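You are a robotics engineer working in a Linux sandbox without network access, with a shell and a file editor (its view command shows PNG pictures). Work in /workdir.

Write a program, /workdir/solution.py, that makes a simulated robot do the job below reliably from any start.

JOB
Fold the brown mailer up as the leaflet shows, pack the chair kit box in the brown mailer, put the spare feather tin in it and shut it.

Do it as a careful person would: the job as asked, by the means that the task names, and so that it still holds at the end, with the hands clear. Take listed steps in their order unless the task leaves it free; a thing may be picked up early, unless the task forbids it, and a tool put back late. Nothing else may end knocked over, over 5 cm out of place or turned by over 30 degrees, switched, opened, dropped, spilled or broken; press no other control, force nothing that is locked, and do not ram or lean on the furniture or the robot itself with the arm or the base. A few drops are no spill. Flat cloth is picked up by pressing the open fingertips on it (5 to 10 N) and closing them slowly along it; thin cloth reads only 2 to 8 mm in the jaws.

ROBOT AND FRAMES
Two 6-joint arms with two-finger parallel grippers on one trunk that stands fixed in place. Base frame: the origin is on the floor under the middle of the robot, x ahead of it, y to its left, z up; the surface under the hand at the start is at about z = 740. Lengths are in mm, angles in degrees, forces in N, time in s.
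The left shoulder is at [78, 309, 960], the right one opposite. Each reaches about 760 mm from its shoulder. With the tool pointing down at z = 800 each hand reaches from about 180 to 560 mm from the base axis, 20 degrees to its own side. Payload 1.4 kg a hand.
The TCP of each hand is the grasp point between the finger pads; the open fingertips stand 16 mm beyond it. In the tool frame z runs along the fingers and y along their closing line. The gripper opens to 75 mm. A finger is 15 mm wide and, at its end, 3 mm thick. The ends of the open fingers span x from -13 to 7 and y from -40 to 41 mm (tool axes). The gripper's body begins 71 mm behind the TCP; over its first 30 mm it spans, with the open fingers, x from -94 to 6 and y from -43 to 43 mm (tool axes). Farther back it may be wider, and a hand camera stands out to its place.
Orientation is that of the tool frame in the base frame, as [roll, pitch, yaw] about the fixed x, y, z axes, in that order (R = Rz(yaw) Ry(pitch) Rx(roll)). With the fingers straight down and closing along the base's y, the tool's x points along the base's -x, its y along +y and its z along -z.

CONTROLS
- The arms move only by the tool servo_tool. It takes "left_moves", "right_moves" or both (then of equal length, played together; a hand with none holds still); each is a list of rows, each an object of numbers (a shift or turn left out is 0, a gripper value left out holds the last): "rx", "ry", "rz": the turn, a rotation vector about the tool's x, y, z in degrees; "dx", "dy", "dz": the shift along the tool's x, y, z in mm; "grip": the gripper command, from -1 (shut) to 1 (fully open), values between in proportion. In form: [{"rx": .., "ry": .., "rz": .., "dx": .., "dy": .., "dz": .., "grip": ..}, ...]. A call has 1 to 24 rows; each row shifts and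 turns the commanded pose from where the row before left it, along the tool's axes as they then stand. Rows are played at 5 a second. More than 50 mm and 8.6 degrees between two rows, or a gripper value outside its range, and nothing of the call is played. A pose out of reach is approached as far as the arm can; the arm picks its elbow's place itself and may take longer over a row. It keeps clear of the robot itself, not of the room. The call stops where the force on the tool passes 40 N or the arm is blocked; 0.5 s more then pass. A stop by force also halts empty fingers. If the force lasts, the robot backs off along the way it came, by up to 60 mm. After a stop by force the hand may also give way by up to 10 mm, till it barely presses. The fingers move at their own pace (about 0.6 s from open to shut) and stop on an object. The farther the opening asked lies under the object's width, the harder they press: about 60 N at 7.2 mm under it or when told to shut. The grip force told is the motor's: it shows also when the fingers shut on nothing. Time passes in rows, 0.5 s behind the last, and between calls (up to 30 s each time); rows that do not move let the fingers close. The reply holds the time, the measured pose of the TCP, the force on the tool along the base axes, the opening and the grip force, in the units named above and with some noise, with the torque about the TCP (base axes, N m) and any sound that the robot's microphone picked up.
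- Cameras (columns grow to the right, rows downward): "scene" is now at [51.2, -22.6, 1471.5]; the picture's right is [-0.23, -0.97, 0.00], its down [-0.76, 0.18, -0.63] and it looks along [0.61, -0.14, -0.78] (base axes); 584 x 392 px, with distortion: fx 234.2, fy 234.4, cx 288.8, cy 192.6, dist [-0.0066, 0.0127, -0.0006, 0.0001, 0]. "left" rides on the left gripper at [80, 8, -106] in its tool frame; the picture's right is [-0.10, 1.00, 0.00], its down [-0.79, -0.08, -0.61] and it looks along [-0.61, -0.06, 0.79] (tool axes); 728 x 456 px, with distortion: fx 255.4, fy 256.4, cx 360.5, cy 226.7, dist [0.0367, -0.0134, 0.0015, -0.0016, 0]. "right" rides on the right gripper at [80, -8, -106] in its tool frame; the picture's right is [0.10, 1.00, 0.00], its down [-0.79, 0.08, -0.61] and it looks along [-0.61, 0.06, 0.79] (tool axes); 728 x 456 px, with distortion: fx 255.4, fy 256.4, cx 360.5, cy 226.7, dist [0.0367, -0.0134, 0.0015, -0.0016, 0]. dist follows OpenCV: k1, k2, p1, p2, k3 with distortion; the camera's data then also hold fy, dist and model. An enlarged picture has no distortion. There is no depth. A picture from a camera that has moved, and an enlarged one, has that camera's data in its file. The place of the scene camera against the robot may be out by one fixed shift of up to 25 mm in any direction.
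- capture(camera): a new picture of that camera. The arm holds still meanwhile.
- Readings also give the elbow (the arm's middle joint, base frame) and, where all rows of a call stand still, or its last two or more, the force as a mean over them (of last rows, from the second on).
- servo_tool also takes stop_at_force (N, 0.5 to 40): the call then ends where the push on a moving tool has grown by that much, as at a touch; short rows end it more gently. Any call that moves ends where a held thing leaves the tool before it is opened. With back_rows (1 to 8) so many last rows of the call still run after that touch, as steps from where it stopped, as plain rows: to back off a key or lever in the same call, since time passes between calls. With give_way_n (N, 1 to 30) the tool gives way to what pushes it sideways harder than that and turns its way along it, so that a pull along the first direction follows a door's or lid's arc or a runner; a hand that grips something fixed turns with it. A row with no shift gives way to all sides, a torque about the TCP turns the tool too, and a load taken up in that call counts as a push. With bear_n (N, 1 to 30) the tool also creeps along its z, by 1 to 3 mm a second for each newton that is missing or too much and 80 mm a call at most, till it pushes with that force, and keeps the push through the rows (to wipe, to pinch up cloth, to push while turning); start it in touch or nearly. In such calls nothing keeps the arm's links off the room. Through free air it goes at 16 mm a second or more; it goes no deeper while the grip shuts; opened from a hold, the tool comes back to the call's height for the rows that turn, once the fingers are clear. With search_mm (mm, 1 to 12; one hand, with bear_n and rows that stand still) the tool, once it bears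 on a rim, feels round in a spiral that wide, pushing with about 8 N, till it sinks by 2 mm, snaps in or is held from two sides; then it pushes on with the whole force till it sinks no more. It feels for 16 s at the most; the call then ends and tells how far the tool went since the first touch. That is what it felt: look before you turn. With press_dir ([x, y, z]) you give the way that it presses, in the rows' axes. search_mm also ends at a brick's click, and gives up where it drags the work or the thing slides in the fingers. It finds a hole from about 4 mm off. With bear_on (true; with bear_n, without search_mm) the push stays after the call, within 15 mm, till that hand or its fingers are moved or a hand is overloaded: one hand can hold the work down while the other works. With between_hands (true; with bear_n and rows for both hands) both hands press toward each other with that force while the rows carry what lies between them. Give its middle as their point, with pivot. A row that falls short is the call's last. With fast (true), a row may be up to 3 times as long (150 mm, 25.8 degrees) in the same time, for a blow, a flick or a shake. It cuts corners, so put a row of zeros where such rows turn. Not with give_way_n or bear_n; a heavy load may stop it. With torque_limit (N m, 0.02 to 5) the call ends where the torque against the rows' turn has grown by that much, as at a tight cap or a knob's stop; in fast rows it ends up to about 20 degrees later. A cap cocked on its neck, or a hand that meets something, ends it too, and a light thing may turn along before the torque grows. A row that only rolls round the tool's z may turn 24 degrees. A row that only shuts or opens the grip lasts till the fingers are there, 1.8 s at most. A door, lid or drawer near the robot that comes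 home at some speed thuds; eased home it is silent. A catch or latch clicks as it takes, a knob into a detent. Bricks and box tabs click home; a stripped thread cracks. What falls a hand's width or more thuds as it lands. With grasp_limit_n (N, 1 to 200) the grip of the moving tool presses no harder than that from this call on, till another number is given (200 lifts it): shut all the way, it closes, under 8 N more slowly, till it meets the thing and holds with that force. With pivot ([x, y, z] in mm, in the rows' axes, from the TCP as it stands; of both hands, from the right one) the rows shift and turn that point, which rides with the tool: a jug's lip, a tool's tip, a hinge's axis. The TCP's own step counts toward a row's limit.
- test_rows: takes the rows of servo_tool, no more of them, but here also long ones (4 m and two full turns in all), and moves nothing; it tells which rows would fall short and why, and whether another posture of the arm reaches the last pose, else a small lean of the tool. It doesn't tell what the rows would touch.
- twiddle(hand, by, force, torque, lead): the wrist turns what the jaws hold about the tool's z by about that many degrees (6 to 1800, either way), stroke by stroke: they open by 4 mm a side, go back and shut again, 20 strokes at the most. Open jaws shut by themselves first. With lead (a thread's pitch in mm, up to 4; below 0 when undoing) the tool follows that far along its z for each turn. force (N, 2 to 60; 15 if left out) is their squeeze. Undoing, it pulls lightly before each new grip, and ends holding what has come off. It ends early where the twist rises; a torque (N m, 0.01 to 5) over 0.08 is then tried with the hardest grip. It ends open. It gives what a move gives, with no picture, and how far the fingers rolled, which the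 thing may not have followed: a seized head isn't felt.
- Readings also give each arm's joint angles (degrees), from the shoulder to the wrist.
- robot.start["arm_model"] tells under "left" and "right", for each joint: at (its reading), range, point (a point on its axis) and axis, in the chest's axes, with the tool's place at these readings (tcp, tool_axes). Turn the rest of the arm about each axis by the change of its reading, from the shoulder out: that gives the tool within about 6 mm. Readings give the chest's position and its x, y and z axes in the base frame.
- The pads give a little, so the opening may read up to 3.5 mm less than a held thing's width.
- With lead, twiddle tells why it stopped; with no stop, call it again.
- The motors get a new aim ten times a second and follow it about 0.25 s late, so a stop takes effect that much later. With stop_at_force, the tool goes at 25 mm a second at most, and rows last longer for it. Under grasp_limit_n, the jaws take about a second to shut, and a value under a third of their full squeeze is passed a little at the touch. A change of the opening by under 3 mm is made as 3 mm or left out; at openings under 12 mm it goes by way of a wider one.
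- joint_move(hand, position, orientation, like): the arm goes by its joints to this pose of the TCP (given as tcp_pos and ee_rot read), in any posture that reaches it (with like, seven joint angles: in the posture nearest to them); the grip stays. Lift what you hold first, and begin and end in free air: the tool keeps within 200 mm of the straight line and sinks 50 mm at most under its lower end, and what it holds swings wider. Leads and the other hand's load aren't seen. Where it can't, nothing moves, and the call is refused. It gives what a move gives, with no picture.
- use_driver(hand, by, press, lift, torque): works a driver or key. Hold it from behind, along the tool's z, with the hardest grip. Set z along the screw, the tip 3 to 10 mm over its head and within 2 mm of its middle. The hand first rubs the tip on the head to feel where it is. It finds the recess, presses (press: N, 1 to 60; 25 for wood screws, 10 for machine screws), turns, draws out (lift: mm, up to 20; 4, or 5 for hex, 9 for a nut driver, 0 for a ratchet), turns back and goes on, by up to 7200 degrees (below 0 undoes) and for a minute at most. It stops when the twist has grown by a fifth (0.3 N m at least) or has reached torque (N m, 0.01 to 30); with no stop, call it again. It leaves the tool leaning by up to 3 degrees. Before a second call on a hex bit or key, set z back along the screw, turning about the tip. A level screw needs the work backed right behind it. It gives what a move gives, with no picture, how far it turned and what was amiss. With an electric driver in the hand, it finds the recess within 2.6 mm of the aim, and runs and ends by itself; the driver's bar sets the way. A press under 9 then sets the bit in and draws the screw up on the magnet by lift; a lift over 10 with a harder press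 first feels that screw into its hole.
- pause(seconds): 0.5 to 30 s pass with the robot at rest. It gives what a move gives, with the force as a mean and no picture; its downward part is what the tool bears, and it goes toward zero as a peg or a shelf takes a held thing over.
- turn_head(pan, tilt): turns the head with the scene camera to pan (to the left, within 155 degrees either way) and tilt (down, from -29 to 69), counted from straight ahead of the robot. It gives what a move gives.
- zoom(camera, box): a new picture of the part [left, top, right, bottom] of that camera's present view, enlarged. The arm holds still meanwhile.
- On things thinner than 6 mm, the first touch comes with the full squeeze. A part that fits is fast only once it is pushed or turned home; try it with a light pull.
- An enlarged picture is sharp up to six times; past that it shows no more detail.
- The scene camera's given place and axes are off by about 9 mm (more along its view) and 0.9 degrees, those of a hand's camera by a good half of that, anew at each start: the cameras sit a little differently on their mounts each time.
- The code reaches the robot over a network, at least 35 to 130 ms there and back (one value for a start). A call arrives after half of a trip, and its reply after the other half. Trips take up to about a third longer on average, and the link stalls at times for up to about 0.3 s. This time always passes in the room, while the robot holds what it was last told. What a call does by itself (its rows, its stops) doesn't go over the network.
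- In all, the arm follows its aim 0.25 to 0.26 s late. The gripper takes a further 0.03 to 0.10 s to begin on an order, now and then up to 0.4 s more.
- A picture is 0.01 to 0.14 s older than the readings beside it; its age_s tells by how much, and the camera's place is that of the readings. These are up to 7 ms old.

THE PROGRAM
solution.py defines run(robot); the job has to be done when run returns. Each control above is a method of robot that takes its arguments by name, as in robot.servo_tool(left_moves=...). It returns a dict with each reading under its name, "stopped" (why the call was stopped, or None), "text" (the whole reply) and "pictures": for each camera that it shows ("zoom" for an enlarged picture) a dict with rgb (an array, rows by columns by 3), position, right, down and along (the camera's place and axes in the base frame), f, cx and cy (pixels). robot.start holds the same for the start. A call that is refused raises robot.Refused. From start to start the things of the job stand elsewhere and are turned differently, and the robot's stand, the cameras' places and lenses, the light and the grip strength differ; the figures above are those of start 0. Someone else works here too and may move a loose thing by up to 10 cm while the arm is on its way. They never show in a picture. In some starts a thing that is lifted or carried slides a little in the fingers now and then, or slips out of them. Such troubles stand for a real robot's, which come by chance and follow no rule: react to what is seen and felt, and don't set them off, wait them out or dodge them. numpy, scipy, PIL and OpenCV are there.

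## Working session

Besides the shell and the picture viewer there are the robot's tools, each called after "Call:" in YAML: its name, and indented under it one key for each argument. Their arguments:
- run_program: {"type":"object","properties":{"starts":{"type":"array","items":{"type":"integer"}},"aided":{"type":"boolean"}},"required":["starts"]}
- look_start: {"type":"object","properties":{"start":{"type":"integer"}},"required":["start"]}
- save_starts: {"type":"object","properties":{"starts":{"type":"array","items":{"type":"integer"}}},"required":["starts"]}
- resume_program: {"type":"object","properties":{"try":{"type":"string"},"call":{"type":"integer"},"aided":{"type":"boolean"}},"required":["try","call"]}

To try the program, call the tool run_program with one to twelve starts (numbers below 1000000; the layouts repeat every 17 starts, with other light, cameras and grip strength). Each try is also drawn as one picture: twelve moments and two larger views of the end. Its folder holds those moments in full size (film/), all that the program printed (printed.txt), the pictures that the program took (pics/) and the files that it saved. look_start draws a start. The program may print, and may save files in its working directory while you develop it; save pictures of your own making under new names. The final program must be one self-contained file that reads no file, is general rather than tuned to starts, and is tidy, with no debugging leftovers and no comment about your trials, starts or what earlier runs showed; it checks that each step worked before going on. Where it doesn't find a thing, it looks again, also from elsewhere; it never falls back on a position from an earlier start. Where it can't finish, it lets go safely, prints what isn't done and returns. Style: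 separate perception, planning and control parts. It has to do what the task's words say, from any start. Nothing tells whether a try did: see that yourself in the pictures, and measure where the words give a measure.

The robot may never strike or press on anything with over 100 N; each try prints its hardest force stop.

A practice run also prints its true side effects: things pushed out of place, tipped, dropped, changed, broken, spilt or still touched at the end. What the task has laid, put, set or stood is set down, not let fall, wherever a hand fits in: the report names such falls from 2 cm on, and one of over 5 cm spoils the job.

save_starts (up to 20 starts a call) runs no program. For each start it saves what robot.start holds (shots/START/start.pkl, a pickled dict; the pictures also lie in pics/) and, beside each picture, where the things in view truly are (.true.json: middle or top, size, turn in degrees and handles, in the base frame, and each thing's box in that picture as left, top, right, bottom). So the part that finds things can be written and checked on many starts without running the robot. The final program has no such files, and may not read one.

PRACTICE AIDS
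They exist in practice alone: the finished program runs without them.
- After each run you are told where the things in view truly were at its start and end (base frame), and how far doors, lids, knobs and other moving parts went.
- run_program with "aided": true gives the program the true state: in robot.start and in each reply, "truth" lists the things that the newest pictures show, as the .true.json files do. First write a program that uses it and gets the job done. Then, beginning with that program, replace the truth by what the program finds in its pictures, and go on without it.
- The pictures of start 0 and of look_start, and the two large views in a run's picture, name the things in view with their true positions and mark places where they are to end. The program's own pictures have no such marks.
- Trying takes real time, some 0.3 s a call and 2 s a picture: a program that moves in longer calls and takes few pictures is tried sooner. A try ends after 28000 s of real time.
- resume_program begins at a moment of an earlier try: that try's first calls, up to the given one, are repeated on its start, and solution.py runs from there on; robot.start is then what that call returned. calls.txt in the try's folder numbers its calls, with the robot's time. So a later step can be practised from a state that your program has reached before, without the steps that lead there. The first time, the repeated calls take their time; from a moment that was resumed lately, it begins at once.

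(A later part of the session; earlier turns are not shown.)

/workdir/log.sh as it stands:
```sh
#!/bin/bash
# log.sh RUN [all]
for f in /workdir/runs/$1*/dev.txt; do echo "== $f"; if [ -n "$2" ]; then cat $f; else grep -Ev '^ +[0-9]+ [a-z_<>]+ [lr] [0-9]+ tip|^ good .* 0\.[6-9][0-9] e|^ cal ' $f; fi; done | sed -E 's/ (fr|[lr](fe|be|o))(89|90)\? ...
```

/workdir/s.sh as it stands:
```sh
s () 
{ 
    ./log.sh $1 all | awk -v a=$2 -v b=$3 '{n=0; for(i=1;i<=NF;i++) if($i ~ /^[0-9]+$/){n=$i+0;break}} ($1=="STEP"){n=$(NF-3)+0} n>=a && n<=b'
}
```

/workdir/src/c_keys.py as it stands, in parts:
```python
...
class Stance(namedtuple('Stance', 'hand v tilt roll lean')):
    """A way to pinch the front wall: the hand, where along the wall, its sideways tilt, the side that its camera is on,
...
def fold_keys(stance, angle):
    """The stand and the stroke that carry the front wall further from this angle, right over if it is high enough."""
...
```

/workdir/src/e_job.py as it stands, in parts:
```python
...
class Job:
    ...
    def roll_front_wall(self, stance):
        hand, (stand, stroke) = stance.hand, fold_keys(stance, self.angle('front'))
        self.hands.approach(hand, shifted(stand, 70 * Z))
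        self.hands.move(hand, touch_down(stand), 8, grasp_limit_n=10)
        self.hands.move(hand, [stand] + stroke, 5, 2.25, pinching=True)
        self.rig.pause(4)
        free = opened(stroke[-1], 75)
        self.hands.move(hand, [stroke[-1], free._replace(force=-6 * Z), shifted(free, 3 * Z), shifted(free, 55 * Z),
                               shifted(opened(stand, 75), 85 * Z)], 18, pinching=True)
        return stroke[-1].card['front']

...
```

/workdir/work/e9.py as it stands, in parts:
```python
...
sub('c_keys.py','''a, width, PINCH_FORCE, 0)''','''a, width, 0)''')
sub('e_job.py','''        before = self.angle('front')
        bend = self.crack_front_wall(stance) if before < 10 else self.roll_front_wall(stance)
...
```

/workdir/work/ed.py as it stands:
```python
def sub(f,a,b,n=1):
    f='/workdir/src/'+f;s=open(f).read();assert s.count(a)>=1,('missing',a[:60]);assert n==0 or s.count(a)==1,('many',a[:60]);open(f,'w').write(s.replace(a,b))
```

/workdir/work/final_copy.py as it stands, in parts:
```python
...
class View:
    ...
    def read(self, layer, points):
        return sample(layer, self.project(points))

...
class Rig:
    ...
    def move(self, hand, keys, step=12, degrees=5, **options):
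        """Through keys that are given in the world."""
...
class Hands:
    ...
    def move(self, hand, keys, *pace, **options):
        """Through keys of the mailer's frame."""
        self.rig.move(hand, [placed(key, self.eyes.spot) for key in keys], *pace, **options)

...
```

```bash
cd /workdir; . s.sh; s 134_start153 120 140 | cut -c1-230; s 134_start172 94 99 | cut -c1-200;  s 134_start176 114 119 | cut -c1-200
```

```text
 >> 120 stopped in row 7 (right hand): the held thing left the tool; the commanded pose is now the measured one
 121 roll_front_wall l 1 tip [-309 630 245] lead [-1 -0 0] 0.4 F [0 0 -0] w 55.0
 >> 122 stopped in row 7 (right hand): the held thing left the tool; the commanded pose is now the measured one
 123 roll_front_wall l 1 tip [-309 629 245] lead [-0 -0 0] 0.4 F [0 1 -1] w 55.0
 >> 124 stopped in row 7 (right hand): the held thing left the tool; the commanded pose is now the measured one
 125 roll_front_wall l 1 tip [-309 629 245] lead [-0 -0 0] 0.4 F [-0 0 -1] w 55.0
 >> 126 stopped in row 7 (right hand): the held thing left the tool; the commanded pose is now the measured one
 127 roll_front_wall l 1 tip [-309 629 245] lead [-0 -0 0] 0.4 F [1 1 2] w 55.0
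 >> 128 stopped in row 8 (right hand): the held thing left the tool; the commanded pose is now the measured one
 128 roll_front_wall r 29 tip [-48 -62 13] lead [-0 -0 0] 0.0 F [2 -1 0] w 3.5
TROUBLE 128 the right hand was stopped: stopped in row 8 (right hand): the held thing left the tool; the commanded pose is now the measured one ['roll_front_wall', 'move', 'move', 
 >> 129 right hand out of reach, approached as far as the arm can: row 9 (row 9: joint 4 at its end (1 is at the shoulder); short by 6.0 mm and 0.0 degrees)
 129 back_off r 10 tip [-14 -72 43] lead [0 0 0] 0.0 F [-0 0 -2] w 25.6
 look 134 -0.36:-122/-0.36:-118/-0.36:-121/-0.55:-175/-0.16:-52/0.08:24/0.08:21/0.08:24/0.15:51/-0.17:-53/0.08:24/0.10:28/0.17:54/0.16:52 [399 -157 -10] e[-33.5 11.6 -5.6] fr46(99)
 anchor 135 right [0.5 0.1 -0.5] None
 136 park r 11 tip [-116 -399 243] lead [1 1 -1] 0.3 F [4 -2 3] w 25.6
 look 139 -0.40:-155/-0.40:-152/-0.40:-154/-0.41:-162/-0.03:-10/0.67:270/0.67:266/0.67:271/0.67:271 [433 -220 5] e[-0.1 -0.3 -0.2] fr74
 good 140 kit [510 185 -18] 0.91 e[-1.7 -0.9 -0.3]
 good 140 tin [358 255 0] 0.85 e[-2.3 -2.2 0 ]
END 140 266.4 real 376 [433 -220 5] e[-0.1 -0.3 -0.2] fr74
 look 94 0.42:70/0.42:74 [343 -178 -7] e[2 -0.1 -0.3] fr27(30)
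STEP 2 fold the front wall up call 94 t=172.6 real 205 
 stance 94 right 35 0 0 38
 95 approach r 1 tip [-77 36 75] lead [-0 -1 0] 0.3 F [2 4 -2] w 75.1
 look 96 0.48:94 [343 -178 -7] e[2 -0.1 -0.3] fr27(30)
 97 roll_front_wall r 12 tip [-78 37 4] lead [-24 -19 -21] 5.9 F [-0 2 20] w 74.8
 >> 98 stopped in row 20 (right hand): the force on the tool passed its limit at 40 N (the readings are from after the stop); the commanded pose is now the measured one
 98 roll_front_wall r 20 tip [-69 35 27] lead [-0 0 -0] 0.0 F [1 1 2] w 51.0
TROUBLE 98 the right hand was stopped: stopped in row 20 (right hand): the force on the tool passed its limit at 40 N (the readings are from after the stop); the commanded pose is 
 99 back_off r 10 tip [-28 36 80] lead [-2 -1 8] 1.7 F [-1 -1 -1] w 72.8
 look 114 0.63:183/0.63:182 [388 -284 -25] e[0.9 -0.1 0 ] fr31
STEP 2 fold the front wall up call 114 t=229.4 real 292 
 stance 114 right -60 10 0 38
 115 approach r 1 tip [-76 -59 77] lead [0 -1 -1] 0.2 F [0 -0 1] w 74.6
 look 116 0.63:180 [388 -284 -25] e[0.9 -0.1 0 ] fr31
 117 roll_front_wall r 12 tip [-76 -60 7] lead [-32 -11 -19] 6.4 F [-1 1 22] w 74.5
 >> 118 stopped in row 4 (right hand): the force on the tool passed its limit at 40 N (the readings are from after the stop); the commanded pose is now the measured one
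 118 roll_front_wall r 23 tip [-74 -60 8] lead [-0 -0 0] 0.0 F [-0 0 0] w 68.0
TROUBLE 118 the right hand was stopped: stopped in row 4 (right hand): the force on the tool passed its limit at 40 N (the readings are from after the stop); the commanded pose is 
 119 back_off r 10 tip [-69 -70 78] lead [1 -1 4] 0.5 F [-2 0 -2] w 75.0
```

```bash
cd /workdir/work; cat > e1.py <<'E'
exec(open('ed.py').read())
sub('e_job.py',"""        self.hands.move(hand, [stand] + stroke, 5, 2.25, pinching=True)
""","""        self.hands.move(hand, [stand] + stroke[:2], 6, 2.5, pinching=True)
        self.hands.move(hand, stroke[1:], 8, 4.5, pinching=True)
""")
E
python e1.py; cd ..; python - <<'E'
exec(open('/workdir/work/load.py').read())
st=Stance('right',-60,0,0,43)
for a in (22,30,38,47,56):
    stand,stroke=fold_keys(st,a);print(a,[(round(k.card['front']),round(k.width),round(k.grip)) for k in stroke])
E
```

```text
22 [(25, 71, 59), (71, 66, 54)]
30 [(33, 71, 59), (83, 61, 49)]
38 [(41, 71, 59), (97, 53, 41), (133, 15, 3), (148, 10, 0)]
47 [(50, 71, 59), (118, 37, 25), (133, 20, 8), (148, 14, 2)]
56 [(59, 71, 59), (118, 43, 31), (133, 26, 14), (148, 18, 6)]
```

```bash
cd /workdir; grep -n -A14 "w 74.6" runs/134_start153/dev.txt | tail -18 | cut -c1-170; grep -h -B1 -A3 "left the tool" runs/12[2569]*/dev.txt | grep -A3 -B3 roll_front | cut -c1-150 | head -40
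```

```text
95- stance 113 right -60 10 180 38
96-  114 approach r 12 tip [-66 -60 74] lead [1 0 2] 0.6 F [1 1 -1] w 74.9
97- look 115 0.62:173 [399 -157 -10] e[-0.4 -1.2 0.4] fr46
98:  116 roll_front_wall r 13 tip [-68 -63 5] lead [-37 -21 -26] 9.5 F [-2 -3 24] w 74.6
99- >> 118 stopped in row 5 (right hand): the held thing left the tool; the commanded pose is now the measured one
100-  119 roll_front_wall l 1 tip [-308 629 245] lead [-1 -0 0] 0.3 F [1 2 1] w 55.0
101- >> 120 stopped in row 7 (right hand): the held thing left the tool; the commanded pose is now the measured one
102-  121 roll_front_wall l 1 tip [-309 630 245] lead [-1 -0 0] 0.4 F [0 0 -0] w 55.0
103- >> 122 stopped in row 7 (right hand): the held thing left the tool; the commanded pose is now the measured one
104-  123 roll_front_wall l 1 tip [-309 629 245] lead [-0 -0 0] 0.4 F [0 1 -1] w 55.0
105- >> 124 stopped in row 7 (right hand): the held thing left the tool; the commanded pose is now the measured one
106-  125 roll_front_wall l 1 tip [-309 629 245] lead [-0 -0 0] 0.4 F [-0 0 -1] w 55.0
107- >> 126 stopped in row 7 (right hand): the held thing left the tool; the commanded pose is now the measured one
108-  127 roll_front_wall l 1 tip [-309 629 245] lead [-0 -0 0] 0.4 F [1 1 2] w 55.0
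109- >> 128 stopped in row 8 (right hand): the held thing left the tool; the commanded pose is now the measured one
110-  128 roll_front_wall r 29 tip [-48 -62 13] lead [-0 -0 0] 0.0 F [2 -1 0] w 3.5
111-TROUBLE 128 the right hand was stopped: stopped in row 8 (right hand): the held thing left the tool; the commanded pose is now the measured one ['roll_front_wall', 'm
112- >> 129 right hand out of reach, approached as far as the arm can: row 9 (row 9: joint 4 at its end (1 is at the shoulder); short by 6.0 mm and 0.0 degrees)
  91 roll_front_wall r 25 tip [-64 -35 18] lead [10 -16 -49] 6.6 F [-1 -1 15] w 50.5
 >> 93 stopped in row 1 (right hand): the held thing left the tool; the commanded pose is now the measured one
  94 roll_front_wall l 1 tip [-199 633 248] lead [1 1 0] 0.3 F [0 -1 0] w 75.1
  95 roll_front_wall r 18 tip [-74 -37 81] lead [-1 2 10] 1.7 F [5 3 -2] w 74.8
 look 96 0.65:172/0.65:171 [417 -101 0] e[0 0.2 0.3] fr40
--
  173 roll_side_flap r 38 tip [-11 -93 43] lead [-3 2 -6] 1.3 F [-6 -3 4] w 23.5
--
 >> 111 stopped in row 1 (right hand): the held thing left the tool; the commanded pose is now the measured one
 >> 112 stopped in row 1 (right hand): the held thing left the tool; the commanded pose is now the measured one
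 >> 113 stopped in row 1 (right hand): the held thing left the tool; the commanded pose is now the measured one
  114 roll_front_wall l 1 tip [-185 639 243] lead [-0 0 0] 0.0 F [-0 0 -0] w 75.0
  115 roll_front_wall r 1 tip [-48 -61 14] lead [-0 -0 0] 0.1 F [1 -0 0] w 2.1
  116 roll_front_wall l 1 tip [-185 639 243] lead [-0 0 -0] 0.0 F [0 -1 0] w 75.0
--
  190 roll_side_flap r 38 tip [-9 -93 42] lead [-5 2 -4] 1.4 F [-2 -4 4] w 23.1
 >> 191 stopped in row 15 (right hand): the held thing left the tool; the commanded pose is now the measured one
--
 look 106 0.63:185 [344 -191 6] e[0.9 -0.5 -0.8] fr49
 >> 108 stopped in row 4 (right hand): the held thing left the tool; the commanded pose is now the measured one
 >> 109 stopped in row 1 (right hand): the held thing left the tool; the commanded pose is now the measured one
  110 roll_front_wall r 1 tip [-48 -61 15] lead [-3 1 2] 0.9 F [1 -0 -1] w 5.1
  111 roll_front_wall l 1 tip [-67 723 245] lead [0 1 0] 0.3 F [-1 -1 -1] w 75.0
  112 roll_front_wall r 28 tip [-39 -63 5] lead [40 -9 -45] 11.6 F [-1 -1 12] w 4.6
--
 MOVED 334 spare feather tin [342 -19 752] [4 -2 0]
 >> 334 stopped in row 9 (left hand): the held thing left the tool; the commanded pose is now the measured one
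--
 >> 124 stopped in row 5 (right hand): the held thing left the tool; the commanded pose is now the measured one
 >> 125 stopped in row 1 (right hand): the held thing left the tool; the commanded pose is now the measured one
 >> 126 stopped in row 1 (right hand): the held thing left the tool; the commanded pose is now the measured one
  127 roll_front_wall l 1 tip [299 723 249] lead [0 0 0] 0.0 F [1 1 0] w 75.2
  128 roll_front_wall r 1 tip [-49 -60 13] lead [-2 -1 1] 1.0 F [0 -0 -0] w 2.0
  129 roll_front_wall l 1 tip [297 723 248] lead [0 -0 0] 0.2 F [1 0 1] w 75.2
--
  230 roll_side_flap r 38 tip [-11 -94 43] lead [-3 3 -6] 1.0 F [-6 -3 3] w 22.6
 >> 231 stopped in row 14 (right hand): the held thing left the tool; the commanded pose is now the measured one
--
 look 105 0.49:87 [345 -175 -8] e[0.4 0.3 0.1] fr51
 >> 107 stopped in row 4 (right hand): the held thing left the tool; the commanded pose is now the measured one
```

```bash
cd /workdir; cat build.sh; ./build.sh; wc -l solution.py; awk 'length>130' solution.py | head; grep -n "open(\|pickle\|truth\|CFG" solution.py | head; tail -30 solution.py
```

```text
#!/bin/bash
# usage: build.sh            -> final;   build.sh "dict(until=3)" -> dev
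cd /workdir
python - "$1" <<'P'
import glob,sys
s='\n\n\n'.join(open(f).read().strip('\n') for f in sorted(glob.glob('src/[a-e]_*.py')))+'\n'
if sys.argv[1]: s+=open('src/z_dev.py').read()+'\n'+(sys.argv[1] if 'CFG' in sys.argv[1] else 'CFG = '+sys.argv[1])+'\n'
open('solution.py','w').write(s);compile(s,'solution.py','exec')
P
2333 solution.py

    def shut_lid(self):
        hands, shape = self.hands, self.eyes.angles
        if not self.is_lid_lowered():
            hands.prepare(STAGES['lid'])
        elif hands.planner.margin(Stage('left', shut_keys(shape), [], shape), self.eyes.spot)[0] < -10:
            raise Trouble('the lid cannot be reached where the mailer is')
        stroke = shut_keys(self.eyes.angles)
        hands.approach('left', shifted(stroke[0], 35 * Z))
        hands.move('left', stroke, 7, 4, pinching=True, grasp_limit_n=15)
        self.rig.pause(4)
        hands.move('left', [shifted(stroke[-1], 5 * Z), shifted(stroke[-1], 70 * Z)], 10)
        self.eyes.angles.update(lid=SHUT['lid'], tuck=SHUT['tuck'])
        hands.park('left')
        self.eyes.look({'lid': 15}, LID_OUTCOMES)


def run(robot):
    job = Job(robot)
    try:
        job.survey()
        job.work()
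    except (Trouble, robot.Refused) as trouble:
        print('Giving up:', trouble)
    if job.hands:
        with suppress(Trouble, robot.Refused):
            job.hands.let_go()
            job.hands.park(*SIDE)
    todo = job.todo()
    print('Not done: ' + '; '.join(step.title for step in todo) if todo else 'The mailer is folded, packed and shut.')
```

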